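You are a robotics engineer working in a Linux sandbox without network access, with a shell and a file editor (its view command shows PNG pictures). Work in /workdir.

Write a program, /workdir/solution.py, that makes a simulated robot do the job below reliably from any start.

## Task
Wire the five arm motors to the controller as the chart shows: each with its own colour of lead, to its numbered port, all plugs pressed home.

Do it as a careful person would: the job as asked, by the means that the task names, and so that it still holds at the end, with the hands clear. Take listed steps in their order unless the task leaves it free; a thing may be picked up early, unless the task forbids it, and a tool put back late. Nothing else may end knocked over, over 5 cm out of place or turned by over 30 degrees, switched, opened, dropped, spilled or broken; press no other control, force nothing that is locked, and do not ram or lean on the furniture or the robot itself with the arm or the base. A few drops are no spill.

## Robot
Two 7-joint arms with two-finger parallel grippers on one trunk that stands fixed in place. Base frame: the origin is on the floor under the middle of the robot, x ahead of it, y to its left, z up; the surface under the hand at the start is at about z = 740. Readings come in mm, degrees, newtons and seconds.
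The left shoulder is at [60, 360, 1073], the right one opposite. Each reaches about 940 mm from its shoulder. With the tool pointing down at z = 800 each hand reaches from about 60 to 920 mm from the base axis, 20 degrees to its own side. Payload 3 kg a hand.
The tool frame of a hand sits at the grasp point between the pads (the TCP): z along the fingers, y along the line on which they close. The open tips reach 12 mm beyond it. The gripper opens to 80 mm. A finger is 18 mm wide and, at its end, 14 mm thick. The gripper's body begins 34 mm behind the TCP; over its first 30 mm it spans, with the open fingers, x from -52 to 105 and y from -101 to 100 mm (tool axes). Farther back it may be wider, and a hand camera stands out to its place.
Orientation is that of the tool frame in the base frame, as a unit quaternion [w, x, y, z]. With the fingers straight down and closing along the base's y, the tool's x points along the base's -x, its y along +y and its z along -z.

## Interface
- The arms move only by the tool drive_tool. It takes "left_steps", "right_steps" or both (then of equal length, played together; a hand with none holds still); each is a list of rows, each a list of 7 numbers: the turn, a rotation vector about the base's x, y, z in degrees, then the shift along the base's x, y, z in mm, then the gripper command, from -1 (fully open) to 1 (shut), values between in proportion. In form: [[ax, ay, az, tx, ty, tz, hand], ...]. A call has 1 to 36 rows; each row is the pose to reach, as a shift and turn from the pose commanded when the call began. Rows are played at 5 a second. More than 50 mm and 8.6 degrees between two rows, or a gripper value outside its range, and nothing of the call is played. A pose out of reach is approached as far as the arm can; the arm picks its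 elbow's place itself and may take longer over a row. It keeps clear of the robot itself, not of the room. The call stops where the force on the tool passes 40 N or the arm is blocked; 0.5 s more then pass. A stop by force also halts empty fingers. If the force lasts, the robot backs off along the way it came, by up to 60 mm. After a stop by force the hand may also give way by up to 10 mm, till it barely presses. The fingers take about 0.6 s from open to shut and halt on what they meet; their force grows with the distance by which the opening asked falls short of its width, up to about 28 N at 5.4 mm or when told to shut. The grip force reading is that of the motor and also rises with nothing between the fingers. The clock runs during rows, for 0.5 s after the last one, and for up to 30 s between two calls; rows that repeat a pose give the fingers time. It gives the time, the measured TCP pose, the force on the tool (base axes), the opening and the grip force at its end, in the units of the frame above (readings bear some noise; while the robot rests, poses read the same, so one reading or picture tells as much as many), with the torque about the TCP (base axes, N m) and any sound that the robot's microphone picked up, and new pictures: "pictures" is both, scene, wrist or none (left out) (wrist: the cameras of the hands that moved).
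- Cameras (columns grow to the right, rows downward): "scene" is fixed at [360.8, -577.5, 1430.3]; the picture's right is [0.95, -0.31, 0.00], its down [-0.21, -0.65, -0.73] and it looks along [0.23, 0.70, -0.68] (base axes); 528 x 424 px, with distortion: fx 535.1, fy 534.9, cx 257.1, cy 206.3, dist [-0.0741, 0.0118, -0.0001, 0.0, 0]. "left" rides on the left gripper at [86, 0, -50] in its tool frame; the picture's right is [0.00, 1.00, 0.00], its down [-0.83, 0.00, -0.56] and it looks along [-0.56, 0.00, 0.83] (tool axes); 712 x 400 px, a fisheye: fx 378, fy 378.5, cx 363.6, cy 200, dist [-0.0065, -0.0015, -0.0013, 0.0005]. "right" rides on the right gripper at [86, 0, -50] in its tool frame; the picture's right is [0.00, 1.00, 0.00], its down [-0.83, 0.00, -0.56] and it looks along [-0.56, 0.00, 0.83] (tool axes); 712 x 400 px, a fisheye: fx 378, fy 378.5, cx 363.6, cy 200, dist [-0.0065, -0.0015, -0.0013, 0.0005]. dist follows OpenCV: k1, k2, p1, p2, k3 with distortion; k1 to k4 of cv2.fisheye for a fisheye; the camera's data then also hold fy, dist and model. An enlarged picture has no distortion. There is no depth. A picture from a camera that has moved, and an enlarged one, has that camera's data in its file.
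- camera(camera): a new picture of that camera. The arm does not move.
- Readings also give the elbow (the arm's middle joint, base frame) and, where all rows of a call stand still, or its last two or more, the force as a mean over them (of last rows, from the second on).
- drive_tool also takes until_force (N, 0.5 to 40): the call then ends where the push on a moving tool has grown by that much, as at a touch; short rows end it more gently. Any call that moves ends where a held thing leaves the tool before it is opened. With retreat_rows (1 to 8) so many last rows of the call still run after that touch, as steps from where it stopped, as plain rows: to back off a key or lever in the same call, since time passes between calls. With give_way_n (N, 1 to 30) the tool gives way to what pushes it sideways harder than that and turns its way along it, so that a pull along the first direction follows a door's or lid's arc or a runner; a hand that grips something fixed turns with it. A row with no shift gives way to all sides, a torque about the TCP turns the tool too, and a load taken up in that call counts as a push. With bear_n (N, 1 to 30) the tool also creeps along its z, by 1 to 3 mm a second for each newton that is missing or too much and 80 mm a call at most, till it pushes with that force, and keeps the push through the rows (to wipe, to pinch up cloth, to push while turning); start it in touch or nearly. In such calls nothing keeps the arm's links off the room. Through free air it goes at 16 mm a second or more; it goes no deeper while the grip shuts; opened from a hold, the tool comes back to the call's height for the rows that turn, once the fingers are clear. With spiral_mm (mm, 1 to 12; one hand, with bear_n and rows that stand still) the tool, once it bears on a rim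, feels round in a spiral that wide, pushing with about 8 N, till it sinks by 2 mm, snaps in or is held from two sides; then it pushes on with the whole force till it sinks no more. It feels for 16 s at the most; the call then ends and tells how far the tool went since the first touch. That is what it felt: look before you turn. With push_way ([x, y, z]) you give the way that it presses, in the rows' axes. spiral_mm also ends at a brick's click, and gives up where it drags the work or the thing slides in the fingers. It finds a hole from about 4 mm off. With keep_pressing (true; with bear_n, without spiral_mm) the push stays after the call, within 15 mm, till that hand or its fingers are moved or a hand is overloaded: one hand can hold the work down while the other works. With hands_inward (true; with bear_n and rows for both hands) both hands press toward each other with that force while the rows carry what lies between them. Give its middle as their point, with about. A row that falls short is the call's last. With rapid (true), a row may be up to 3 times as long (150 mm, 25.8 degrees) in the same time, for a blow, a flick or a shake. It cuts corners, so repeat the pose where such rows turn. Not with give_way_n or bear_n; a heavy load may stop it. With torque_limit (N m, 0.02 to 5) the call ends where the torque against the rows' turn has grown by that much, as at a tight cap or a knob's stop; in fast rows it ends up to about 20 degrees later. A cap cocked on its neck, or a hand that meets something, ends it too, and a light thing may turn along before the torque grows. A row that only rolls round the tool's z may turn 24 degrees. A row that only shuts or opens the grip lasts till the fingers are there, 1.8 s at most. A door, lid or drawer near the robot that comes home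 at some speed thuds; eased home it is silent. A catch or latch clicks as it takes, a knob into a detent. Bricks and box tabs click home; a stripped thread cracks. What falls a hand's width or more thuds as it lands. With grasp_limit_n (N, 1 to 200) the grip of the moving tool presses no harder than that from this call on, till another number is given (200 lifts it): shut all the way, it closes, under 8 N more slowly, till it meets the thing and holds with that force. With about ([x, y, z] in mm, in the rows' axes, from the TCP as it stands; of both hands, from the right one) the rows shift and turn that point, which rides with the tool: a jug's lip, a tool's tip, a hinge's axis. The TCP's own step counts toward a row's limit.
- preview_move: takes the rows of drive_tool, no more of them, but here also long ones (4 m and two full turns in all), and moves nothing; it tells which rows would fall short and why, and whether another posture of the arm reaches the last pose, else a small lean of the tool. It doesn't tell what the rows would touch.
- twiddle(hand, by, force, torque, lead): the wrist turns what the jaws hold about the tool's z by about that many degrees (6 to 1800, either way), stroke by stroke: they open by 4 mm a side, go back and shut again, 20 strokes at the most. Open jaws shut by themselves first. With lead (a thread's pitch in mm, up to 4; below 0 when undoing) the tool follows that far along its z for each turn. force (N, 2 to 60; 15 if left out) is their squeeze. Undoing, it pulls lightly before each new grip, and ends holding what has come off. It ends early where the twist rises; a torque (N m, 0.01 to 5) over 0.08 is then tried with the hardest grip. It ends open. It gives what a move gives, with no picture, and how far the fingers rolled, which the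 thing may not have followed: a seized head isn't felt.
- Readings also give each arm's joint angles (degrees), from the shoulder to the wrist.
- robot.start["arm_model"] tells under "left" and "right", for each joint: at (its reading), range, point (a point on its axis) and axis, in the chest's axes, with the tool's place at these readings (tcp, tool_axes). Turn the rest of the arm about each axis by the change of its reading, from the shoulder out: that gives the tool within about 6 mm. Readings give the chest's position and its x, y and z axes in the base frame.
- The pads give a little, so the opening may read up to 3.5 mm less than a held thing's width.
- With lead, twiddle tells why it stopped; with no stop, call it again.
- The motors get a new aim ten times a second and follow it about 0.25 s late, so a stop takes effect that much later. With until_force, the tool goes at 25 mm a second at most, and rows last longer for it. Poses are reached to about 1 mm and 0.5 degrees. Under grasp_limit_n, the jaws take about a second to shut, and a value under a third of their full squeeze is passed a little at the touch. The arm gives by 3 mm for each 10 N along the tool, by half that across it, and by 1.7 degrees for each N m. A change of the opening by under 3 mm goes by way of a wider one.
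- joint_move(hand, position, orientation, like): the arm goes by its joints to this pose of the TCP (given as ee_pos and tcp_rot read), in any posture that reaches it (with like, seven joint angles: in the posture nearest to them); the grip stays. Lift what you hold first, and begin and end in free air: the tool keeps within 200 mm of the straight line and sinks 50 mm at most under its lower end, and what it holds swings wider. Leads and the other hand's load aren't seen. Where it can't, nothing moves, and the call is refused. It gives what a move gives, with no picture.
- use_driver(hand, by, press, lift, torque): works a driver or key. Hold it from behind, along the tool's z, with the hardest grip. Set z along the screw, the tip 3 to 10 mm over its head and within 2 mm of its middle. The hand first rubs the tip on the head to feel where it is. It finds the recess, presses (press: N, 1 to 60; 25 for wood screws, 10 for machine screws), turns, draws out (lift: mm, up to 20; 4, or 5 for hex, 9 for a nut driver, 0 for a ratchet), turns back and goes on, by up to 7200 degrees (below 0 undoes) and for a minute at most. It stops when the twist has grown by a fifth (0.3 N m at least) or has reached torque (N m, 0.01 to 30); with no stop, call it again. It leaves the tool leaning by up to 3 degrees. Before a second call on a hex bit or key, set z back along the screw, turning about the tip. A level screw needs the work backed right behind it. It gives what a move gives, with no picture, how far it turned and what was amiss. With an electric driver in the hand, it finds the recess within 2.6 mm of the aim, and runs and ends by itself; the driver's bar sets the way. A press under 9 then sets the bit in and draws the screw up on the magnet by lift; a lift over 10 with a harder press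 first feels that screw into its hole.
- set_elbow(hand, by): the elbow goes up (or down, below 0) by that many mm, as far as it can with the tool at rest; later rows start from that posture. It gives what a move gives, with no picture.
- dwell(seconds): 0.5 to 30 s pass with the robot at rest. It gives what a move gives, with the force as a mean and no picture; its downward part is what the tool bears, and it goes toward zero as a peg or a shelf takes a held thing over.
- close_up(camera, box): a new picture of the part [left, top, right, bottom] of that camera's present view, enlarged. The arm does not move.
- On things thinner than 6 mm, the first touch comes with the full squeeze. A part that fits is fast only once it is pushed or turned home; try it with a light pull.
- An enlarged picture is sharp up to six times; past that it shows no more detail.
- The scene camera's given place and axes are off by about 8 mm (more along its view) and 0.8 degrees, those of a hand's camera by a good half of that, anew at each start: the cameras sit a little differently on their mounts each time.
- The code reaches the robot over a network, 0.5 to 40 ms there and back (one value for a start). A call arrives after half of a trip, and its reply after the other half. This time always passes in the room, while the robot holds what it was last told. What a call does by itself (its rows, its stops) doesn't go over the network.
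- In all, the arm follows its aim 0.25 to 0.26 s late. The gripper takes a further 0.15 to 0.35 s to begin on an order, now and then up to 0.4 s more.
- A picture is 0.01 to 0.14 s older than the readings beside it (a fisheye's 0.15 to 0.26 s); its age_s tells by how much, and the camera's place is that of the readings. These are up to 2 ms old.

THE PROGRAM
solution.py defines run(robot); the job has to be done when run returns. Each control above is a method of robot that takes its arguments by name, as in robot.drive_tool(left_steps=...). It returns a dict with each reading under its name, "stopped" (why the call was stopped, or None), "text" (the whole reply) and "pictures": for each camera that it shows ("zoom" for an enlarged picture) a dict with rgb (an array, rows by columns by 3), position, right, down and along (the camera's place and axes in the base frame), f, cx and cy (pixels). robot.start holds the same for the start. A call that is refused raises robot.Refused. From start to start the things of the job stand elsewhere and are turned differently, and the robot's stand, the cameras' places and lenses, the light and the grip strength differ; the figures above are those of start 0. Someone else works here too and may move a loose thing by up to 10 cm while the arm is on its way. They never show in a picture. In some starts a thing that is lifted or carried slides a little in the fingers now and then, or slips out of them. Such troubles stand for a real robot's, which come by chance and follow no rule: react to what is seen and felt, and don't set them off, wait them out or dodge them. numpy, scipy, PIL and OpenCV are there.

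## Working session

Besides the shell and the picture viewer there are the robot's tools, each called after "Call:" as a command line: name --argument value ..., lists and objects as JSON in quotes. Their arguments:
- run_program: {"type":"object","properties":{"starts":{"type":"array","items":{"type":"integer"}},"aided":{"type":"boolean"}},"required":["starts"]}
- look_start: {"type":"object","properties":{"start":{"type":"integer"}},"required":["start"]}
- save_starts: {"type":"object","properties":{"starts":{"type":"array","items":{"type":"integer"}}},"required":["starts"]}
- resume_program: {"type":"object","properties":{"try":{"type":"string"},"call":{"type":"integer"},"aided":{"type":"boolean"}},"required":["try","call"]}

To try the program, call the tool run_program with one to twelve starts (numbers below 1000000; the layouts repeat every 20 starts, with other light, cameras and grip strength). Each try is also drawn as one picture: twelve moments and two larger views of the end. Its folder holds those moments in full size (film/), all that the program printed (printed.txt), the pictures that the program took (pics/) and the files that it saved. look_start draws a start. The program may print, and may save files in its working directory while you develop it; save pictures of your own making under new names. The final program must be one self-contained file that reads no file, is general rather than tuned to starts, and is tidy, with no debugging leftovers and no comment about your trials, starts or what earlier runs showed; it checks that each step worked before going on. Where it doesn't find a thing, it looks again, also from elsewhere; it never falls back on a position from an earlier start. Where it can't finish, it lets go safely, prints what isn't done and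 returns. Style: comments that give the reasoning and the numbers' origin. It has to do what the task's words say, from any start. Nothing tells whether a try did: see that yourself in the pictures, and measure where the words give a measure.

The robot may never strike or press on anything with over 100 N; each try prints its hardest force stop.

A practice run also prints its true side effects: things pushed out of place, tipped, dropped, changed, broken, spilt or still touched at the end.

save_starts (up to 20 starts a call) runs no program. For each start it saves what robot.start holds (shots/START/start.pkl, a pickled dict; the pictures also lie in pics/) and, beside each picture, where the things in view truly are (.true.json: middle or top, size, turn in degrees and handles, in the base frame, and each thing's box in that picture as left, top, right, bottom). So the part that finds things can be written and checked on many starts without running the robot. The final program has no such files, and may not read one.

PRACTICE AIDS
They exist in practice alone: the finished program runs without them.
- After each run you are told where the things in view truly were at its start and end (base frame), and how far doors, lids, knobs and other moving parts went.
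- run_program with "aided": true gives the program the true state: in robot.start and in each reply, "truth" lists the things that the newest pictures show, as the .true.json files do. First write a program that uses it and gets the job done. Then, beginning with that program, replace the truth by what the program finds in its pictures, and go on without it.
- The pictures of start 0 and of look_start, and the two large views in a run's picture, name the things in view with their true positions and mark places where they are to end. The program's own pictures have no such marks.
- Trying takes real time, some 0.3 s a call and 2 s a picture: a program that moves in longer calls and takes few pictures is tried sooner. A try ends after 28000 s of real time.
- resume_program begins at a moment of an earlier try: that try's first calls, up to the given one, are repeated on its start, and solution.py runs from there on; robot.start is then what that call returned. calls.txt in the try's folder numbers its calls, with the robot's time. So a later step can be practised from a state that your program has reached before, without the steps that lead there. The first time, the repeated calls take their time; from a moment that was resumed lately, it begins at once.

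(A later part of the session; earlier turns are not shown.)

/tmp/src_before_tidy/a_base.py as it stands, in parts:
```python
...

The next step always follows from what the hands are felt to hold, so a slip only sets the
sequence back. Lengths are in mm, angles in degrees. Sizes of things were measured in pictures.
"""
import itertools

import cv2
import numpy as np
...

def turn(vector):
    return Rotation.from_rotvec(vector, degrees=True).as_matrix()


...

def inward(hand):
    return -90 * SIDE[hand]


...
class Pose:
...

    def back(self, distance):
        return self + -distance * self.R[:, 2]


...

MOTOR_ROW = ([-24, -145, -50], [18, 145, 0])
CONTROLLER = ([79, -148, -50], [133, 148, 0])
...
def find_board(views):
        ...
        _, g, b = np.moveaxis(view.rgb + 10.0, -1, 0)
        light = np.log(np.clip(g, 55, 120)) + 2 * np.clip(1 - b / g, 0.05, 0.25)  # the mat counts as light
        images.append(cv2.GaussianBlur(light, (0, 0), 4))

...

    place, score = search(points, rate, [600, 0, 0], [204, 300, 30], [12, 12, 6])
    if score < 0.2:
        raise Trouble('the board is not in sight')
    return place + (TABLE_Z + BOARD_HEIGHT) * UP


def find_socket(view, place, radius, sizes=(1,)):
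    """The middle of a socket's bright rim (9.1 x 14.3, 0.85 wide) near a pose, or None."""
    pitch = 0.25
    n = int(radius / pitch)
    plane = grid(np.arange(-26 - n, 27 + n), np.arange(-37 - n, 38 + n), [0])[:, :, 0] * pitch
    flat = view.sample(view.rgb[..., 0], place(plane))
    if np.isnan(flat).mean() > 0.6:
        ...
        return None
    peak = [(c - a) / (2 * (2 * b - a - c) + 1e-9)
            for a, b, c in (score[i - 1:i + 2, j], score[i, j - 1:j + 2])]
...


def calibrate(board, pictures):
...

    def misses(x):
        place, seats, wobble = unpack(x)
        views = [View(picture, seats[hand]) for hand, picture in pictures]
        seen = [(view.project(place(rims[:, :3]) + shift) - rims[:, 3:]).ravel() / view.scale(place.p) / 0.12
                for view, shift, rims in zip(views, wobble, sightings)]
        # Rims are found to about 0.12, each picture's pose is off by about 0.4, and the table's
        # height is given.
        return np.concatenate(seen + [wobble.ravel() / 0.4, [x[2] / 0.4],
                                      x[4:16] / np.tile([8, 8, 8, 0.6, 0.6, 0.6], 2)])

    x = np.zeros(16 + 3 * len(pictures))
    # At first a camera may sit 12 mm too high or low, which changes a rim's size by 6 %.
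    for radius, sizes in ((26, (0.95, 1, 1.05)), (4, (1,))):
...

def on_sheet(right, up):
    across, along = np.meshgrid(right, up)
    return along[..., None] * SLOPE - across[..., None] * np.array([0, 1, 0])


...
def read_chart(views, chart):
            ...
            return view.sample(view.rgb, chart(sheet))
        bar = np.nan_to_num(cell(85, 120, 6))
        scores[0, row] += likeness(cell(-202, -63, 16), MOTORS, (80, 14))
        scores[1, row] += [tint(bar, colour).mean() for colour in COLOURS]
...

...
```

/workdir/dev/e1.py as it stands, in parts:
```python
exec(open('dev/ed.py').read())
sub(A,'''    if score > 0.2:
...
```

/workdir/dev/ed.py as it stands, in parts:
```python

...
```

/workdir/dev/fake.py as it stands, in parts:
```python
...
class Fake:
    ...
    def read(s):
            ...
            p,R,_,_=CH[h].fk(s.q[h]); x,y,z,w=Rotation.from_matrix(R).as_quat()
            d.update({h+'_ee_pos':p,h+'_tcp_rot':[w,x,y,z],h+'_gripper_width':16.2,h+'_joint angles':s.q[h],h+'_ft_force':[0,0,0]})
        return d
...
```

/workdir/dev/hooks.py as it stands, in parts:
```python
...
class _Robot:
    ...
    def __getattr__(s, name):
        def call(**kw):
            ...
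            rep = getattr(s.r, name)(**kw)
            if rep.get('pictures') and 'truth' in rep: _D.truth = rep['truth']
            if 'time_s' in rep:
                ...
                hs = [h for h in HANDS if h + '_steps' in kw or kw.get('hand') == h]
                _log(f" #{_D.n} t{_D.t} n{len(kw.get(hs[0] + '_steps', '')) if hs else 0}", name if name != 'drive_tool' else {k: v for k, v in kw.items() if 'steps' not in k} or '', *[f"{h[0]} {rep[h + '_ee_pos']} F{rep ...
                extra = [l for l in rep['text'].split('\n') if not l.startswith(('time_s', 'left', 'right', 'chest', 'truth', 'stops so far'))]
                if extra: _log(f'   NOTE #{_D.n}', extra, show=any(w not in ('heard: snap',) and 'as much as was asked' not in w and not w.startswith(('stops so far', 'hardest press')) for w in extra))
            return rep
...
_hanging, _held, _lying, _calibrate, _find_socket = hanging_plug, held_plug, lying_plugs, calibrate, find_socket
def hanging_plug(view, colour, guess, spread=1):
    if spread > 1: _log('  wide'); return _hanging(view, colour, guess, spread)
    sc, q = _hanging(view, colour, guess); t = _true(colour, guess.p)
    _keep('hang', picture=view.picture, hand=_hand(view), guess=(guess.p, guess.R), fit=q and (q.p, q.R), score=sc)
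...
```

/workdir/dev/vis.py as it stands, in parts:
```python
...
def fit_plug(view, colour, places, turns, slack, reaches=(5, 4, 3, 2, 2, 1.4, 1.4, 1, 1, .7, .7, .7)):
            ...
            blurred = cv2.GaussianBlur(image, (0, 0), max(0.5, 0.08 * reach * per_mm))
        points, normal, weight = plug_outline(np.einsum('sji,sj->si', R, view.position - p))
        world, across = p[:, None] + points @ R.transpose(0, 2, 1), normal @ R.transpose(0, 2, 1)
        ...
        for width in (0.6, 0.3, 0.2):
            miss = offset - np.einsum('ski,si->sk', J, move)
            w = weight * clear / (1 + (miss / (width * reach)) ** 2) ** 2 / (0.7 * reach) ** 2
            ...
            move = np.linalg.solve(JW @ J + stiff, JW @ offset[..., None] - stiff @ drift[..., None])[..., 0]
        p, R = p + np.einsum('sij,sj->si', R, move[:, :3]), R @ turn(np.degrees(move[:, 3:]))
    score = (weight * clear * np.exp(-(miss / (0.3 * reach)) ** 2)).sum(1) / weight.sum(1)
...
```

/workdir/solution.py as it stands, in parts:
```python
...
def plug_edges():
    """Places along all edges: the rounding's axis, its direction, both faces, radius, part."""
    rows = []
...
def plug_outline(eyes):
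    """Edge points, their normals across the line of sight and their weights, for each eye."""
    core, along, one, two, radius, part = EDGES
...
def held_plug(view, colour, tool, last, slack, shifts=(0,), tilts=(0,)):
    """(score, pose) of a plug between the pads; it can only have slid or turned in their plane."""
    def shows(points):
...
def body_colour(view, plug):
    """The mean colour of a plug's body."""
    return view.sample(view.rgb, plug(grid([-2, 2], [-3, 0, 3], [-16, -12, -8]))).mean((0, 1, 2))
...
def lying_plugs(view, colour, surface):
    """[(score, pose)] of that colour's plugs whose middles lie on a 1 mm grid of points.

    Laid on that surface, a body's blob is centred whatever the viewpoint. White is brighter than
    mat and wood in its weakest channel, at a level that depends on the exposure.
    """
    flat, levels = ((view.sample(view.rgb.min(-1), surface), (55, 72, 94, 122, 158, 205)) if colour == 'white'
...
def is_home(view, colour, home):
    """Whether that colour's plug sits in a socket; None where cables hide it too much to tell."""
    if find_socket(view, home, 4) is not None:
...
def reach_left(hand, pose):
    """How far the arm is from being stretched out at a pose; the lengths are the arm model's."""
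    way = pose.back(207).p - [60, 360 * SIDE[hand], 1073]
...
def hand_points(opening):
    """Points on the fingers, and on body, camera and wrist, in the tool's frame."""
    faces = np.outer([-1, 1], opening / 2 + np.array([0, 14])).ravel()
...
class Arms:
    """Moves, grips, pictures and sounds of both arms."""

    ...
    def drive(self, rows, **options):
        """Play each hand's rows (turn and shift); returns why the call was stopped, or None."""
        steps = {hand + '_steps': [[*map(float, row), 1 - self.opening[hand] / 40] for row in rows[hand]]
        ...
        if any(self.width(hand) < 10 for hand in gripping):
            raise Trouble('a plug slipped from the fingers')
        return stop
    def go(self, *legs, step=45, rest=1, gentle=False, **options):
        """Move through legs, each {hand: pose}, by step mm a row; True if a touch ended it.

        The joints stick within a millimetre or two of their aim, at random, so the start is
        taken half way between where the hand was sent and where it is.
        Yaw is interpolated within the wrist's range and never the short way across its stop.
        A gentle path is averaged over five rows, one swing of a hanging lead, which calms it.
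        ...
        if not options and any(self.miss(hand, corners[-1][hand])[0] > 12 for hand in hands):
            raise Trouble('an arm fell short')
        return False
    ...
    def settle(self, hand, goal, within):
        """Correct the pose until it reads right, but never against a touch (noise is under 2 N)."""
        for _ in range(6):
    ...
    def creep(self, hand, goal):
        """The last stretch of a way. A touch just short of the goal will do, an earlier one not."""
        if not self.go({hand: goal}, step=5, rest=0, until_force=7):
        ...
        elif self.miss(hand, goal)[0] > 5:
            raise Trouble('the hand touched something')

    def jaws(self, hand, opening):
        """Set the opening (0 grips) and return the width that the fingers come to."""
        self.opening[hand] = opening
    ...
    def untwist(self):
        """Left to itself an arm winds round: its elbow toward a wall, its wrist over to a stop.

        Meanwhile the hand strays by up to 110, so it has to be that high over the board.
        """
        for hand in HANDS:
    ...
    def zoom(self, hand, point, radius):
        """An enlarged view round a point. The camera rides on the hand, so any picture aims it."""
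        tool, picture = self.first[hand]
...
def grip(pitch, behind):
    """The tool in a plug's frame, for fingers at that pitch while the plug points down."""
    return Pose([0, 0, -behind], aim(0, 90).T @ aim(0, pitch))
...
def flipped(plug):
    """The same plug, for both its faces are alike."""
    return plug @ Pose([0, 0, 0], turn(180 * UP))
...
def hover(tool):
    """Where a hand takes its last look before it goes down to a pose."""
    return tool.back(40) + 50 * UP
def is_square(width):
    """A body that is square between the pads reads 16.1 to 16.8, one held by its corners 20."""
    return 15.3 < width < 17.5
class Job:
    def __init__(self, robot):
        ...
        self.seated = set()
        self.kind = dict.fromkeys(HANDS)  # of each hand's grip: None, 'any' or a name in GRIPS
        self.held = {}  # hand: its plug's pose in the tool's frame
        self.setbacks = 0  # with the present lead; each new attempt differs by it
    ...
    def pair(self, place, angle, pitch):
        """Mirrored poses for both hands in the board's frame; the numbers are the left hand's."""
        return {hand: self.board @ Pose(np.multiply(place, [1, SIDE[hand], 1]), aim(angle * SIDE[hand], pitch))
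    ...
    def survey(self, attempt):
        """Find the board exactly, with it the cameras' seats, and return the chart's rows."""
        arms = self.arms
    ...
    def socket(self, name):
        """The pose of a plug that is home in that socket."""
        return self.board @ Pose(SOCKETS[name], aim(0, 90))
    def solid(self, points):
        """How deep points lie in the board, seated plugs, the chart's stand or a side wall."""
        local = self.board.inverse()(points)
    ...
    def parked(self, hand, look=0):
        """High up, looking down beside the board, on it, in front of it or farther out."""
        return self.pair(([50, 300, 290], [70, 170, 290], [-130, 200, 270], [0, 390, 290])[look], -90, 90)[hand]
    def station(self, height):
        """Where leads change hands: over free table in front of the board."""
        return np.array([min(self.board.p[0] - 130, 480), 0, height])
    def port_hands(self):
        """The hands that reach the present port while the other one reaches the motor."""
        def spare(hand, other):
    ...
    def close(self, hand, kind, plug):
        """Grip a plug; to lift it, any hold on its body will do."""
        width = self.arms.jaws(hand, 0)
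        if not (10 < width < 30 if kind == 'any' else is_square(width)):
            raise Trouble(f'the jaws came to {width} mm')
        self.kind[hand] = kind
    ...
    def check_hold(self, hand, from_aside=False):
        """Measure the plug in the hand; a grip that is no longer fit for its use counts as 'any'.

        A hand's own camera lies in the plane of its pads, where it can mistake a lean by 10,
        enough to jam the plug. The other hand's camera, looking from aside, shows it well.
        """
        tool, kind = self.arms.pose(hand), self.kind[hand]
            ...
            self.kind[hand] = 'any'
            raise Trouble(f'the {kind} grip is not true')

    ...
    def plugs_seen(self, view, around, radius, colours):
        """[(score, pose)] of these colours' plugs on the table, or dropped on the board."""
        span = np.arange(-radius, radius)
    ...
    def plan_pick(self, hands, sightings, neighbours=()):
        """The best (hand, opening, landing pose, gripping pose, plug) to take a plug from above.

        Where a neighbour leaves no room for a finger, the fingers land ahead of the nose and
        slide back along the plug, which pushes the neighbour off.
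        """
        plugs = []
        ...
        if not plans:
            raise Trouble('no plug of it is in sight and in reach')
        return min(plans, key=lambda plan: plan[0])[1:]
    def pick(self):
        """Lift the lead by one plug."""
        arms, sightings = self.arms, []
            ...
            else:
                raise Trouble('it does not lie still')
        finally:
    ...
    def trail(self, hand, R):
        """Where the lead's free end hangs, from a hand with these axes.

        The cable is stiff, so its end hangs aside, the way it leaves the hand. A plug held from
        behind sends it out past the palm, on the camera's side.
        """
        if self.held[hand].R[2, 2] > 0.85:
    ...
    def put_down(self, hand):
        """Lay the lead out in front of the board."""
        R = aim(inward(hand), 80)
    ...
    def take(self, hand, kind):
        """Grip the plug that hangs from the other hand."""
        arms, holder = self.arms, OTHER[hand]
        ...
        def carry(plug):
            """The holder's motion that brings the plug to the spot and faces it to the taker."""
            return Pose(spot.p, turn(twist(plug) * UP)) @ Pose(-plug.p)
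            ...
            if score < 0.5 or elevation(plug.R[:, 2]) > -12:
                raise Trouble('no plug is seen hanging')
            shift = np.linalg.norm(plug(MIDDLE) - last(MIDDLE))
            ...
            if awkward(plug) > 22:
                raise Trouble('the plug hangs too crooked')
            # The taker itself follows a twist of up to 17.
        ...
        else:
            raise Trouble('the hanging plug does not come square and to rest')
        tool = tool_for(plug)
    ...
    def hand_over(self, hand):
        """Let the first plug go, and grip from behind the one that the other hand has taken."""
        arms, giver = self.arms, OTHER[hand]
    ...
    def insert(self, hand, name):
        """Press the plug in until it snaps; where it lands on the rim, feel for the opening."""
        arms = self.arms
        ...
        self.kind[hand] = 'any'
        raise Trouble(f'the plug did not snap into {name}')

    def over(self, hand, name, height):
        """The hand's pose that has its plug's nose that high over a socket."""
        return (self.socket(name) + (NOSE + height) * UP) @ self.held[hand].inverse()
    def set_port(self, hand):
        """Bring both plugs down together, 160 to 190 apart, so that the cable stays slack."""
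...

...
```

```bash
cd /workdir && python3 - <<'EOF'
exec(open('dev/ed.py').read())
sub(A,'''The next step always follows from what the hands are felt to hold, so a slip only sets the
sequence back. Lengths are in mm, angles in degrees. Sizes of things were measured in pictures.
''','''The next step always follows from what the hands are felt to hold, so a slip only sets the
sequence back. A plug counts as home when its catch is heard, and all are looked at in the end.

Lengths are in mm, angles in degrees. The sizes of the board, the chart, the plugs and the
hanging cable are measured ones; their places come from the hands' cameras.
''')
sub(A,'''def turn(vector):
''','''def turn(vector):
    """The matrix of a rotation vector."""
''')
sub(A,'''def inward(hand):
''','''def inward(hand):
    """The azimuth from a hand's side toward the other."""
''')
sub(A,'''    def back(self, distance):
''','''    def back(self, distance):
        """Drawn back along its own z."""
''')
sub(A,'''        light = np.log(np.clip(g, 55, 120)) + 2 * np.clip(1 - b / g, 0.05, 0.25)  # the mat counts as light
''','''        # The mat is nearly as dark as the motors, so its green counts as light too.
        light = np.log(np.clip(g, 55, 120)) + 2 * np.clip(1 - b / g, 0.05, 0.25)
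''')
sub(A,'''    place, score = search(points, rate, [600, 0, 0], [204, 300, 30], [12, 12, 6])
    if score < 0.2:
''','''    # The search covers all of the table that both arms reach.
    place, score = search(points, rate, [600, 0, 0], [204, 300, 30], [12, 12, 6])
    if score < 0.2:  # a contrast of a fifth
''')
sub(A,'''MOTOR_ROW = ([-24''','''# Lowest and highest corners in the board's frame.
MOTOR_ROW = ([-24''')
sub(A,'''    pitch = 0.25
    n = int(radius / pitch)
''','''    pitch = 0.25
    n = int(radius / pitch)
    # The picture is laid flat on the rims' plane and correlated with a drawn rim of each size.
''')
sub(A,'''    peak = [(c - a)''','''    # A parabola through the peak gives the fraction of a step.
    peak = [(c - a)''')
between(A,'''    def misses(x):''','''    x = np.zeros(16''','''    def misses(x):
        # Each term is scaled by its error: a rim is found to about 0.12, a picture's pose and the
        # table's height are good to about 0.4, and a camera's seat to 8 mm and 0.6 degrees.
        place, seats, wobble = unpack(x)
        terms = [wobble.ravel() / 0.4, [x[2] / 0.4], x[4:16] / np.tile([8, 8, 8, 0.6, 0.6, 0.6], 2)]
        for (hand, picture), shift, rims in zip(pictures, wobble, sightings):
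            view = View(picture, seats[hand])
            off = view.project(place(rims[:, :3]) + shift) - rims[:, 3:]
            terms.append(off.ravel() / view.scale(place.p) / 0.12)
        return np.concatenate(terms)

''')
sub(A,'''def on_sheet(right, up):
''','''def on_sheet(right, up):
    """A grid of points on the sheet, in the chart's frame."""
''')
sub(A,'''        bar = np.nan_to_num(cell(85, 120, 6))
''','''        bar = np.nan_to_num(cell(85, 120, 6))  # beside the colour's name
''')
EOF
cat > src/b_plugs.py <<'EOF'


# ------------------------------------------------------------------------------------- plugs

# Body, nose and the cable's black boot as rounded boxes: middle, half sizes, radius of the edges.
PARTS = (([0, 0, -BODY / 2], [6.35, 8.65, BODY / 2 + 0.15], 2.2),
         ([0, 0, NOSE / 2 - 2], [3.3, 5.6, NOSE / 2 + 2.1], 1.0),
         ([0, 0, -BODY - 3.5], [3.15, 3.15, 6.5], 3.15))
MIDDLE = [0, 0, -BODY / 2]


def plug_edges():
    """Places along all edges: the rounding's axis, its direction, both faces, radius, part."""
    rows = []
    for part, (middle, half, radius) in enumerate(PARTS):
        for a, b, c in ((0, 1, 2), (1, 2, 0), (2, 0, 1)):
            length = half[a] - radius - 0.5
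            for sb, sc, t in itertools.product((-1, 1), (-1, 1), np.linspace(-1, 1, int(half[a]))):
                along, one, two = np.eye(3)[[a, b, c]] * [[1], [sb], [sc]]
                core = (middle + along * t * length
                        + one * (half[b] - radius) + two * (half[c] - radius))
                if length > 0 and (part != 1 or core[2] > 0.5):  # the nose's root is in the body
                    rows.append((core, along, one, two, radius, part))
    return [np.array(column) for column in zip(*rows)]


EDGES = plug_edges()


def plug_outline(eyes):
    """Edge points, their normals across the line of sight and their weights, for each eye."""
    core, along, one, two, radius, part = EDGES
    sight = core - eyes[:, None]
    faces = ((sight * one).sum(-1) < 0).astype(int) + ((sight * two).sum(-1) < 0)
    normal = unit(np.cross(along, sight))
    normal *= np.sign((normal * (one + two)).sum(-1) + 1e-9)[..., None]
    points = core + radius[:, None] * np.where((faces == 1)[..., None], normal, unit(one + two))
    # An edge with one face in view is an outline; with two it is a crease, which shows less.
    weight = ((faces == 1) + 0.3 * (faces == 2) * (part < 2)) * np.linalg.norm(
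        np.cross(along, unit(sight)), axis=-1)
    # A point is hidden where its line of sight passes through another part.
    for k, (middle, half, _) in enumerate(PARTS):
        ends = [(np.add(middle, np.multiply(half, end)) - points) / (eyes[:, None] - points + 1e-9)
                for end in (-1, 1)]
        weight *= (part == k) | (np.minimum(*ends).max(-1).clip(0) > np.maximum(*ends).min(-1))
    return points, normal, weight


def nearest_edges(view, image, points, across):
    """How far along `across` (-1 to 1) an edge lies from each point, and how clear it is."""
    steps = np.linspace(-1, 1, 14)
    between = (steps[1:] + steps[:-1]) / 2
    profile = view.sample(image, points[:, :, None] + across[:, :, None] * steps[:, None])
    jump = np.nan_to_num(np.linalg.norm(np.diff(profile, axis=2), axis=-1))
    faint = 0.02 + 4 * np.percentile(jump, 25)  # less than this is shading or grain
    jump = np.maximum(jump - np.median(jump, axis=-1, keepdims=True), 0)
    best = (np.sqrt(jump) * np.exp(-between ** 2)).argmax(-1).clip(1, len(between) - 2)
    a, b, c = (np.take_along_axis(jump, best[..., None] + k, -1)[..., 0] for k in (-1, 0, 1))
    offset = between[best] + (steps[1] - steps[0]) * (c - a) / (a + b + c + 1e-6)
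    return offset, 1 - 1 / (1 + ((a + b + c) / faint) ** 2)


def fit_plug(view, colour, seeds, slack, shows=None):
    """(score, pose) of the plug that fits best; the score is its outline's share on clear edges.

    Each seed is drawn to ever nearer edges. slack: how far it is expected to be off, along and
    about the plug's axes. shows: tells which points are not covered by fingers or a socket.
    """
    p0, R0 = np.array([seed.p for seed in seeds]), np.array([seed.R for seed in seeds])
    p, R = p0, R0
    image = np.dstack([1.8 * np.log(view.rgb + np.float32(100)), 0.7 * tint(view.rgb, colour)])
    stiff = np.diag(1 / np.r_[slack[:3], np.radians(slack[3:])] ** 2)
    for reach, rounds, kept in ((4.5, 2, 40), (3, 2, 20), (2, 2, 10), (1.4, 2, 6), (1, 2, 6),
                                (0.7, 3, 1)):
        reach = max(reach, 3.5 / view.scale(p[0]))  # an edge is some 3 px wide
        blurred = cv2.GaussianBlur(image, (0, 0), max(0.5, 0.08 * reach * view.scale(p[0])))
        for _ in range(rounds):
            points, normal, weight = plug_outline(np.einsum('sji,sj->si', R, view.position - p))
            world = p[:, None] + points @ R.transpose(0, 2, 1)
            if shows:
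                weight *= shows(world)
            offset, clear = nearest_edges(view, blurred, world,
                                          reach * normal @ R.transpose(0, 2, 1))
            miss = offset = reach * offset
            J = np.concatenate([normal, np.cross(points, normal)], -1)
            drift = np.c_[np.einsum('sji,sj->si', R, p - p0),
                          np.radians(rotvec(R0.transpose(0, 2, 1) @ R))]
            # Least squares that trust stray edges less and less.
            for width in (0.6, 0.3, 0.2):
                trust = weight * clear / (1 + (miss / (width * reach)) ** 2) ** 2
                JW = J.transpose(0, 2, 1) * trust[:, None] / (0.7 * reach) ** 2
                move = np.linalg.solve(JW @ J + stiff,
                                       JW @ offset[..., None] - stiff @ drift[..., None])[..., 0]
                miss = offset - np.einsum('ski,si->sk', J, move)
            p, R = p + np.einsum('sij,sj->si', R, move[:, :3]), R @ turn(np.degrees(move[:, 3:]))
        score = (weight * clear * np.exp(-(miss / (0.3 * reach)) ** 2)).sum(1) / (weight.sum(1) + 1)
        p, R, p0, R0 = (array[np.argsort(-score)[:kept]] for array in (p, R, p0, R0))
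    return score.max(), Pose(p[0], R[0])


def body_colour(view, plug):
    """The mean colour of a plug's body."""
    return view.sample(view.rgb, plug(grid([-2, 2], [-3, 0, 3], [-16, -12, -8]))).mean((0, 1, 2))


def is_colour(rgb, colour):
    return max(COLOURS, key=lambda other: tint(rgb, other)) == colour


def edge_field(view, colour, shrink):
    """Two shrunk maps: the directions of edges, and how likely a plug's middle is there."""
    image = cv2.GaussianBlur(np.log(view.rgb + np.float32(20)), (0, 0), 1.2)
    # As a squared complex number a gradient keeps its direction and loses its sign.
    field = ((cv2.Scharr(image, -1, 1, 0) + 1j * cv2.Scharr(image, -1, 0, 1)) ** 2).sum(2)
    field /= abs(field) + 12 * np.median(abs(field)) + 0.01
    field = cv2.resize(np.dstack([field.real, field.imag, abs(field), tint(view.rgb, colour)]),
                       None, None, shrink, shrink, cv2.INTER_AREA)
    # A body is plain, unlike a poster, or has more of its colour than the thin cable can show.
    likely = np.maximum(1 - cv2.medianBlur(np.uint8(255 * field[..., 2]), 11) / 255,
                        2 * cv2.blur(field[..., 3], (11, 11)) - 0.5)
    field = cv2.GaussianBlur(field[..., :2], (0, 0), 0.9) @ np.complex64([1, 1j])
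    # Without this cap the cable, which is all edge, would outshine the plug.
    return field / (abs(field) + 0.15), likely


def hanging_seeds(view, colour, guess, spread):
    """Rough poses for a plug that hangs somewhere in the view, about as the guess does.

    White plugs hardly differ from a wall, but their edges are sharp. So outlines of many
    attitudes and sizes are slid over the directions of the picture's edges.
    """
    middle = guess(MIDDLE)
    centre, sight = view.project(middle), middle - view.position
    level = unit(np.cross(sight, UP))
    shrink = 0.8 / view.scale(middle)  # to 1.25 mm a pixel, so that a plug fits in 51 x 51
    field, likely = edge_field(view, colour, shrink)
    field, likely = np.pad(field, 20), likely[5:-5, 5:-5]  # middles keep 5 px from the border
    poses, matches = [], []
    for far, yaw, sway, nod in itertools.product(
            1.13 ** np.arange(-1 - spread, 2 + spread), (0, 45, 90, 135),
            12 * np.arange(-1 - 2 * spread, 2 + 2 * spread),
            20 * np.arange(-0.5 - spread, 1 + spread)):
        R = turn(sway * np.cross(level, UP) + nod * level) @ turn(yaw * UP) @ guess.R
        pose = Pose(view.position + far * sight, R).back(-BODY / 2)
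        points, normal, weight = (part[0] for part in plug_outline(pose.inverse()([view.position])))
        at = view.project(pose(points))
        across = unit(view.project(pose(points + 0.1 * normal)) - at) @ [1, 1j]
        pattern = np.zeros((51, 51), np.complex64)
        column, row = np.rint((at - centre) * shrink + 25).astype(int).clip(0, 50).T
        weight = weight * (2 - EDGES[1][:, 2])  # crosswise edges tell it from cable and wood grain
        np.add.at(pattern, (row, column), across ** 2 * weight / np.sqrt(weight.sum()))
        poses.append(pose)
        matches.append(correlate(field, pattern))
    pixels, seeds = grid(*map(np.arange, likely.shape)), []
    off = np.linalg.norm(pixels + 5 - centre[::-1] * shrink, axis=-1)
    matches = matches * np.float32(likely * np.exp(-(off / 110) ** 2))  # nearer is likelier
    # A lamp or a finger may match best, so the seeds are shared out among several places.
    for share in (40, 20, 15, 10, 10):
        peak = pixels.reshape(-1, 2)[matches.max(0).argmax()]
        near = np.linalg.norm(pixels - peak, axis=-1) < 18
        for k in np.argsort(-matches[:, near].max(1))[:share]:
            ray = view.ray((pixels[near][matches[k, near].argmax(), ::-1] + 5.5) / shrink)
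            swing = turn(np.degrees(np.cross(unit(sight), ray)))
            seeds.append(Pose(view.position, swing) @ (poses[k] + -view.position))
        matches[:, near] = 0
    return seeds


def hanging_plug(view, colour, guess):
    """(score, pose) of a plug that hangs free near the guess."""
    def fit(seeds, turn_slack):
        score, plug = fit_plug(view, colour, seeds, [12, 12, 12, 15, 15, turn_slack])
        return score * (1 if is_colour(body_colour(view, plug), colour) else 0.7), plug

    fits = []
    for spread in (1, 2):
        fits.append(fit(hanging_seeds(view, colour, guess, spread), 25))
        # A plug turned the other way has much the same outline, so all turns get a second chance.
        first = fits[-1][1]
        fits.append(fit([first @ Pose([0, 0, 0], turn(yaw * UP)) + far * (first.p - view.position)
                         for yaw in range(0, 180, 15) for far in (-0.05, 0, 0.05)], 15))
        # Nothing covers a hanging plug, so about two thirds of its outline should show.
        if max(score for score, _ in fits) >= 0.62:
            break
    return max(fits, key=lambda fit: fit[0])


def held_plug(view, colour, tool, last, slack, shifts=(0,), tilts=(0,)):
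    """(score, pose) of a plug between the pads; it can only have slid or turned in their plane."""
    def shows(points):
        # A finger spoils an edge where the line of sight runs through it or along its pad.
        ways = np.multiply.outer(np.arange(5, 40, 3), unit(view.position - points))
        sight = tool.inverse()(points + ways)
        sight[..., 1] = abs(sight[..., 1])
        return ((depth_in(sight, [-11, 7, -99], [11, 25, 13]).max(0) < 0)
                & np.isfinite(view.sample(view.rgb[..., 0], points)))

    seeds = [tool @ (last + [x, 0, z]) @ Pose(MIDDLE, turn([0, tilt, 0])).back(-BODY / 2)
             for x, z, tilt in itertools.product(shifts, shifts, tilts)]
    return fit_plug(view, colour, seeds, slack, shows)


def lying_plugs(view, colour, surface):
    """[(score, pose)] of that colour's plugs whose middles lie on a 1 mm grid of points.

    Laid on that surface, a body's blob is centred whatever the viewpoint. White is brighter than
    mat and wood in its weakest channel, at a level that depends on the exposure.
    """
    if colour == 'white':
        flat, levels = view.sample(view.rgb.min(-1), surface), (55, 72, 94, 122, 158, 205)
    else:
        flat, levels = view.sample(tint(view.rgb, colour), surface), (0.3, 0.55)
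    middles, found = [np.divide(flat.shape, 2)], []  # the grid is laid round the likeliest place
    for level in levels:
        # The cable is under 9 wide; a body covers 400 mm2 from above and more from a slant.
        for area, (j, i) in blobs(flat > level, 9):
            if 200 < area < 1300 and all(np.hypot(i - k, j - m) > 4 for k, m in middles):
                middles.append((i, j))
    for i, j in np.array(middles, int):
        if np.isnan(flat[i, j]):
            continue
        seeds = [Pose(surface[i, j], aim(angle, 0)).back(back - BODY / 2)
                 for angle in range(0, 360, 20) for back in (-2, 3, 8)]
        score, plug = fit_plug(view, colour, seeds, [0.5, 8, 8, 20, 2, 2])
        body = body_colour(view, plug @ Pose([-3, 0, 0]))
        boot = view.sample(view.rgb, plug(grid([-2], [-1.5, 0, 1.5], [-27, -29, -31])))
        darker = np.log((body.max() + 10) / (boot.max(-1).min() + 10))
        # Wood grain or the mat's lines can feign half an outline, but no colour and no black boot.
        score += 0.3 * tint(body, colour) + 0.25 * min(darker, 1.5)
        if score > 0.8 and is_colour(body, colour):
            found.append((score, plug))
    return found


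def is_home(view, colour, home):
    """Whether that colour's plug sits in a socket; None where cables hide it too much to tell."""
    if find_socket(view, home, 4) is not None:
        return False
    # A plug that is not latched stands 6 proud. Cables can feign a quarter of an outline, and it
    # takes more to overrule a snap that was heard than to confirm it.
    score, plug = fit_plug(view, colour, [home.back(proud) for proud in (0, 3.5, 7)],
                           [1, 1, 4, 2, 2, 2], lambda points: points[..., 2] > home.p[2] + 0.5)
    proud = plug.p[2] - home.p[2]
    if is_colour(body_colour(view, plug), colour) and score > (0.3 if proud < 3.5 else 0.42):
        return bool(proud < 3.5)
    return None
EOF
cat > src/c_arms.py <<'EOF'


# -------------------------------------------------------------------------------------- arms

def reach_left(hand, pose):
    """How far the arm is from being stretched out at a pose; the lengths are the arm model's."""
    way = pose.back(207).p - [60, 360 * SIDE[hand], 1073]
    along = way @ pose.R[:, 2]
    # The last joint lets the hand point from 209 inward to 119 outward of the arm's direction;
    # 10 of that are kept for a hand that leans.
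    swing = wrap((azimuth(pose.R[:, 1]) - 90 - azimuth(way)) * SIDE[hand] + 45)
    return min(719 - np.hypot(along, np.linalg.norm(way - along * pose.R[:, 2]) - 88),
               3 * (154 - abs(swing)))


def hand_points(opening):
    """Points on the fingers, and on body, camera and wrist, in the tool's frame."""
    faces = np.outer([-1, 1], opening / 2 + np.array([0, 14])).ravel()
    fingers = grid([-9, 0, 9], faces, [12, 6, 0, -10])
    bulk = [grid(np.linspace(-32, 32, 7), np.linspace(-100, 100, 15), [-34]),
            grid([-32, 32], [-100, 100], [-100]), grid([-52], [-35, 0, 35], [-53, -89]),
            grid([83, 111], [-14, 14], [-56, -84]), grid([-50, 0, 50], [-50, 0, 50], [-140, -200])]
    return fingers.reshape(-1, 3), np.concatenate([part.reshape(-1, 3) for part in bulk])


def plan_paths(corners, step, rest, gentle):
    """{hand: [pose for each row]} through corners, each {hand: pose}; the first is the start.

    Yaw is interpolated within the wrist's range and never the short way across its stop.
    A gentle path is averaged over five rows, one swing of a hanging lead, which calms it.
    """
    def state(hand, pose):
        yaw, roll, pitch = Rotation.from_matrix(pose.R @ aim(0, 0).T).as_euler('ZXY', degrees=True)
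        return np.r_[pose.p, wrap(yaw + 70 * SIDE[hand]), roll, pitch]

    def pose_of(hand, values):
        R = Rotation.from_euler('ZXY', values[3:] - [70 * SIDE[hand], 0, 0], degrees=True)
        return Pose(values[:3], R.as_matrix() @ aim(0, 0))

    hands = list(corners[0])
    states = np.array([[state(hand, corner[hand]) for hand in hands] for corner in corners])
    change = np.diff(states, axis=0)
    # A row may be 50 mm and 8.6 degrees long; the first and last two are eased.
    times = np.r_[0, np.maximum(np.linalg.norm(change[..., :3], axis=-1) / step,
                                np.linalg.norm(change[..., 3:], axis=-1) / 7).max(1).cumsum()]
    speeds = np.r_[0.25, 0.6, np.ones(int(times[-1])), 0.6, 0.25] if times[-1] > 1 else np.ones(1)
    ticks = times[-1] * np.r_[0, speeds.cumsum() / speeds.sum(), np.ones(rest)]
    states = np.apply_along_axis(lambda column: np.interp(ticks, times, column), 0, states)
    if gentle:
        states = uniform_filter1d(states, 5, axis=0, mode='nearest', origin=2)
    return {hand: [pose_of(hand, row) for row in states[:, k]] for k, hand in enumerate(hands)}


def rows_for(start, poses):
    return [[*rotvec(pose.R @ start.R.T), *(pose.p - start.p)] for pose in poses]


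class Arms:
    """Moves, grips, pictures and sounds of both arms."""

    def __init__(self, robot):
        self.robot, self.reading = robot, robot.start
        self.opening = dict.fromkeys(HANDS, 80)
        self.shut = set()  # hands that grip
        self.sounds = []  # of catches: 'snap' as one takes, 'pop' as it lets go
        self.seats = dict.fromkeys(HANDS, np.zeros(6))
        self.first = {hand: (self.pose(hand), robot.start['pictures'][hand]) for hand in HANDS}
        self.asked = {hand: self.pose(hand).p for hand in HANDS}

    def pose(self, hand):
        w, *xyz = self.reading[hand + '_tcp_rot']
        return Pose(self.reading[hand + '_ee_pos'], Rotation.from_quat([*xyz, w]).as_matrix())

    def width(self, hand):
        return self.reading[hand + '_gripper_width']

    def force(self, hand):
        return self.reading[hand + '_ft_force']

    def miss(self, hand, goal):
        """Distance and angle from a hand to a pose."""
        pose = self.pose(hand)
        return np.linalg.norm(goal.p - pose.p), np.linalg.norm(rotvec(goal.R @ pose.R.T))

    def drive(self, rows, **options):
        """Play each hand's rows (turn and shift); returns why the call was stopped, or None."""
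        steps = {hand + '_steps': [[*map(float, row), 1 - self.opening[hand] / 40] for row in own]
                 for hand, own in rows.items()}
        gripping = [hand for hand in self.shut if self.width(hand) > 10]  # a body is 13 thick
        self.reading = self.robot.drive_tool(**steps, **options)
        for line in self.reading['text'].splitlines():
            if line.startswith('heard'):
                self.sounds += [sound for sound in ('snap', 'pop') if sound in line]
        stop = self.reading['stopped']
        for hand in rows:
            self.asked[hand] = (self.pose(hand).p if stop or 'bear_n' in options
                                else self.asked[hand] + rows[hand][-1][3:])
        if any(self.width(hand) < 10 for hand in gripping):
            raise Trouble('a plug slipped from the fingers')
        return stop

    def go(self, *legs, step=45, rest=1, gentle=False, **options):
        """Move through legs, each {hand: pose}, by step mm a row; True if a touch ended it.

        The joints stick within a millimetre or two of their aim, at random, so the start is
        taken half way between where the hand was sent and where it is.
        """
        hands = [hand for hand in HANDS if any(hand in leg for leg in legs)]
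        for hand in hands:
            self.asked[hand] = (self.asked[hand] + self.pose(hand).p) / 2
        corners = [{hand: Pose(self.asked[hand], self.pose(hand).R) for hand in hands}]
        for leg in legs:
            corners.append({**corners[-1], **leg})
        paths = plan_paths(corners, step, rest, gentle)
        for k in range(0, len(paths[hands[0]]) - 1, 36):
            rows = {hand: rows_for(path[k], path[k + 1:k + 37]) for hand, path in paths.items()}
            stop = self.drive(rows, **options)
            if stop and 'as much as was asked' in stop:  # the stop by until_force
                return True
            if stop:
                self.retrace(paths)
                raise Trouble(stop)
        if not options and any(self.miss(hand, corners[-1][hand])[0] > 12 for hand in hands):
            raise Trouble('an arm fell short')
        return False

    def retrace(self, paths):
        """Go three rows back: the way the arms came is the only one that is known to be free."""
        k = np.sum([[sum(self.miss(hand, pose)) for pose in paths[hand]] for hand in paths], 0)
        self.drive({hand: rows_for(self.pose(hand), path[k.argmin()::-1][:4])
                    for hand, path in paths.items()})

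    def settle(self, hand, goal, within):
        """Correct the pose until it reads right, but never against a touch (noise is under 2 N)."""
        for _ in range(6):
            shift, angle = self.miss(hand, goal)
            if (shift < within and angle < within + 0.3) or np.linalg.norm(self.force(hand)) > 3:
                break
            self.go({hand: goal}, step=15, rest=0)

    def creep(self, hand, goal):
        """The last stretch of a way. A touch just short of the goal will do, an earlier one not."""
        if not self.go({hand: goal}, step=5, rest=0, until_force=7):
            self.settle(hand, goal, 1.3)
        elif self.miss(hand, goal)[0] > 5:
            raise Trouble('the hand touched something')

    def jaws(self, hand, opening):
        """Set the opening (0 grips) and return the width that the fingers come to."""
        self.opening[hand] = opening
        self.shut.discard(hand)
        self.drive({hand: np.zeros((1, 6))})
        if not opening:
            self.shut.add(hand)
        return self.width(hand)

    def untwist(self):
        """Left to itself an arm winds round: its elbow toward a wall, its wrist over to a stop.

        While it unwinds the hand strays by up to 110, so it has to be that high over the board.
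        """
        for hand in HANDS:
            joints = self.reading[hand + '_joint angles']
            # The first and third joints turn about nearly the same axis, so their sum is kept.
            like = [joints[0] + joints[2] - 15, joints[1], 15, *joints[3:]]
            if abs(joints[4]) > 120 and joints[5] < 0:
                like[4:] = wrap(joints[4] + 180), -joints[5], wrap(joints[6] + 225) - 45
            if np.abs(np.subtract(like, joints)).max() > 25 and self.pose(hand).p[2] > 900:
                self.reading = self.robot.joint_move(
                    hand=hand, position=self.reading[hand + '_ee_pos'],
                    orientation=self.reading[hand + '_tcp_rot'], like=like)

    def look(self, hand):
        return View(self.robot.camera(camera=hand)['pictures'][hand], self.seats[hand])

    def zoom(self, hand, point, radius):
        """An enlarged view round a point. The camera rides on the hand, so any picture aims it."""
        tool, picture = self.first[hand]
        view, point = View(picture, self.seats[hand]), (tool @ self.pose(hand).inverse())(point)
        size = np.array(view.rgb.shape[1::-1])
        half = min(radius * view.scale(point), size[1] / 2)
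        centre = view.project(point).clip(half, size - half)
        box = [int(edge) for edge in (*centre - half, *centre + half)]
        return View(self.robot.close_up(camera=hand, box=box)['pictures']['zoom'], self.seats[hand])
EOF
cat > src/d_job.py <<'EOF'


# --------------------------------------------------------------------------------------- job

def grip(pitch, behind):
    """The tool in a plug's frame, for fingers at that pitch while the plug points down."""
    return Pose([0, 0, -behind], aim(0, 90).T @ aim(0, pitch))


# From the side the pads cover the body's front 8 mm, which leaves its rear half to the other
# hand. Under a slant of 33 the camera would meet the table when the plug is set.
GRIPS = {'side': grip(0, -1).back(5.5), 'rear': grip(90, 23.5), 'slant': grip(40, 20)}


def hanging_grip(plug, kind):
    """The tool's pose for a side or slant grip, adapted to a plug that hangs crooked.

    A hand that points up has its wrist at the table. A steep one would push the cable away,
    and its forearm would meet the holder.
    """
    square = elevation(plug.R[:, 0])  # the pitch of a hand that meets the plug squarely
    if kind == 'side':
        return plug @ grip(np.clip(np.clip(square, -10, 25) - square, -15, 20), -1).back(5.5)
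    return plug @ grip(np.clip(max(min(38 - square, 43), -10 - square), 38, 57), 20)


def flipped(plug):
    """The same plug, for both its faces are alike."""
    return plug @ Pose([0, 0, 0], turn(180 * UP))


def facing(plug, R):
    return plug if plug.R[:, 1] @ R[:, 1] > 0 else flipped(plug)


def hover(tool):
    """Where a hand takes its last look before it goes down to a pose."""
    return tool.back(40) + 50 * UP


def is_square(width):
    """A body that is square between the pads reads 16.1 to 16.8, one held by its corners 20."""
    return 15.3 < width < 17.5


class Job:
    """What is known of the scene and of the grips, and the steps that wire a lead."""

    def __init__(self, robot):
        self.arms = Arms(robot)
        self.troubles = (Trouble, robot.Refused)
        self.board = self.chart = None
        self.motor = self.colour = self.port = None  # the present lead
        self.seated = set()  # names of the sockets whose plugs are home
        self.kind = dict.fromkeys(HANDS)  # of each hand's grip: None, 'any' or a name in GRIPS
        self.held = {}  # hand: its plug's pose in the tool's frame
        self.setbacks = 0  # with the present lead; each new attempt differs by it
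        self.tried = []  # places where the fingers came down for the present lead

    # ---- the scene

    def pair(self, place, angle, pitch):
        """Mirrored poses for both hands in the board's frame; the numbers are the left hand's."""
        return {hand: self.board @ Pose(np.multiply(place, [1, side, 1]), aim(angle * side, pitch))
                for hand, side in SIDE.items()}

    def survey(self, attempt):
        """Find the board exactly, with it the cameras' seats, and return the chart's rows."""
        arms = self.arms
        if attempt:
            arms.go({hand: Pose([500 + 40 * attempt, 200 * SIDE[hand], 1100], aim(0, 90))
                     for hand in HANDS})
        self.board = find_board([arms.look(hand) for hand in HANDS])
        pictures, chart_pictures = [], []
        # Three attitudes tell all axes of a seat apart; the slanting one also faces the chart.
        for place, angle, pitch in (([20, 135, 150], 0, 90), ([-90, 140, 223], 0, 55),
                                    ([55, 100, 160], -90, 90)):
            arms.go(self.pair(place + attempt * np.array([-10, 8, 10]), angle, pitch))
            for hand in HANDS:
                view = arms.zoom(hand, self.board([55, 50 * SIDE[hand], 0]), 150)
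                pictures.append((hand, view.picture))
                if pitch < 90:
                    chart_pictures.append((hand, arms.look(hand).picture))
        self.board, arms.seats = calibrate(self.board, pictures)
        views = [View(picture, arms.seats[hand]) for hand, picture in chart_pictures]
        self.chart = find_chart(views, self.board)
        return read_chart(views, self.chart)

    def socket(self, name):
        """The pose of a plug that is home in that socket."""
        return self.board @ Pose(SOCKETS[name], aim(0, 90))

    def solid(self, points):
        """How deep points lie in the board, seated plugs, the chart's stand or a side wall."""
        local = self.board.inverse()(points)
        plugs = [(SOCKETS[name] - [8, 10, 0], SOCKETS[name] + [8, 10, 45]) for name in self.seated]
        return np.max([depth_in(local, *box) for box in (MOTOR_ROW, CONTROLLER, *plugs)]
                      + [chart_depth(points, self.chart), abs(local[..., 1]) - 480], 0)

    def parked(self, hand, look=0):
        """High up, looking down beside the board, on it, in front of it or farther out."""
        places = [50, 300, 290], [70, 170, 290], [-130, 200, 270], [0, 390, 290]
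        return self.pair(places[look], -90, 90)[hand]

    def station(self, height):
        """Where leads change hands: over free table in front of the board."""
        return np.array([min(self.board.p[0] - 130, 480), 0, height])

    def port_hands(self):
        """The hands that reach the present port while the other one reaches the motor."""
        def spare(hand, other):
            motor = self.socket(self.motor)
            # By the arm model, a wrist cannot bend up to the slant within 255 of its shoulder's y.
            return min(reach_left(hand, self.socket(self.port) @ GRIPS['rear']),
                       reach_left(other, motor @ GRIPS['slant']),
                       360 - SIDE[other] * motor.p[1] - 255)

        enough = min(15, max(spare(*pair) for pair in OTHER.items()))
        return [hand for hand in HANDS if spare(hand, OTHER[hand]) >= enough]

    # ---- grips

    def close(self, hand, kind, plug):
        """Grip a plug; to lift it, any hold on its body will do."""
        width = self.arms.jaws(hand, 0)
        if not (10 < width < 30 if kind == 'any' else is_square(width)):
            raise Trouble(f'the jaws came to {width} mm')
        self.kind[hand] = kind
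        # The pads centre the plug and turn it parallel to themselves.
        seen = self.arms.pose(hand).inverse() @ plug
        nose = unit(seen.R[:, 2] * [1, 0, 1])
        self.held[hand] = Pose(seen.p * [1, 0, 1],
                               np.column_stack([np.cross([0, 1, 0], nose), [0, 1, 0], nose]))

    def release(self, hand, opening):
        self.kind[hand] = None
        self.arms.jaws(hand, opening)

    def plug(self, hand):
        return self.arms.pose(hand) @ self.held[hand]

    def check_hold(self, hand, from_aside=False):
        """Measure the plug in the hand; a grip that is no longer fit for its use counts as 'any'.

        A hand's own camera lies in the plane of its pads, where it can mistake a lean by 10,
        enough to jam the plug. The other hand's camera, looking from aside, shows it well.
        """
        tool, kind = self.arms.pose(hand), self.kind[hand]

        def measure(eye, *search):
            view = self.arms.zoom(eye, self.plug(hand)(MIDDLE), 34)
            score, plug = held_plug(view, self.colour, tool, self.held[hand], *search)
            if score > 0.35:  # the cable may cover half of the outline
                self.held[hand] = tool.inverse() @ plug
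            return score > 0.35

        if from_aside:
            seen = measure(OTHER[hand], [6, 0.8, 6, 1.5, 10, 1.5], (-4, 0, 4), (-12, 0, 12))
            seen |= measure(hand, [0.7, 1, 0.4, 2, 0.7, 2])
        else:
            seen = measure(hand, [6, 1, 6, 2, 8, 2], (-4, 0, 4))
        actual = self.held[hand].inverse()
        tilt = rotvec(actual.R @ GRIPS[kind].R.T)[1]
        tips = actual(hand_points(17)[0])[:, 2].max()
        # The fingers must leave room for the other hand's or clear the socket, and the camera
        # must clear the table.
        if not {'side': seen and abs(tilt) < 25 and -6 < actual.p[2] < 7,
                'rear': tips < -1.5 and abs(tilt) < 18,
                'slant': seen and tips < -1.5 and -7 < tilt < 20}[kind]:
            self.kind[hand] = 'any'
            raise Trouble(f'the {kind} grip is not true')

    # ---- from the table

    def plugs_seen(self, view, around, radius, colours):
        """[(score, pose)] of these colours' plugs on the table, or dropped on the board."""
        span = np.arange(-radius, radius)
        height = self.board.p[2] - BOARD_HEIGHT + 6  # of a lying body's middle
        surface = grid(around[0] + span, around[1] + span, [height])[:, :, 0]
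        if self.setbacks:
            local = self.board.inverse()(surface)
            on_top = (depth_in(local, *MOTOR_ROW) > 0) | (depth_in(local, *CONTROLLER) > 0)
            surface[on_top, 2] += BOARD_HEIGHT
        sight = np.linspace(surface[::5, ::5], view.position, 40)
        hidden = cv2.resize(self.solid(sight).max(0), surface.shape[:2]) > 2
        hidden |= view.project(surface)[..., 1] > 310  # below that row are the fingers
        surface[hidden] = np.nan
        return [sighting for colour in colours for sighting in lying_plugs(view, colour, surface)]

    def times_tried(self, place):
        return sum(np.linalg.norm((place - other)[:2]) < 15 for other in self.tried)

    def plan_pick(self, hands, sightings, neighbours=()):
        """The best (hand, opening, landing pose, gripping pose, plug) to take a plug from above.

        Where a neighbour leaves no room for a finger, the fingers land ahead of the nose and
        slide back along the plug, which pushes the neighbour off.
        """
        plugs = []
        for score, plug in sorted(sightings, key=lambda sighting: -sighting[0]):
            if all(np.linalg.norm(plug(MIDDLE) - other(MIDDLE)) > 12 for _, other in plugs):
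                plugs.append((score, plug))
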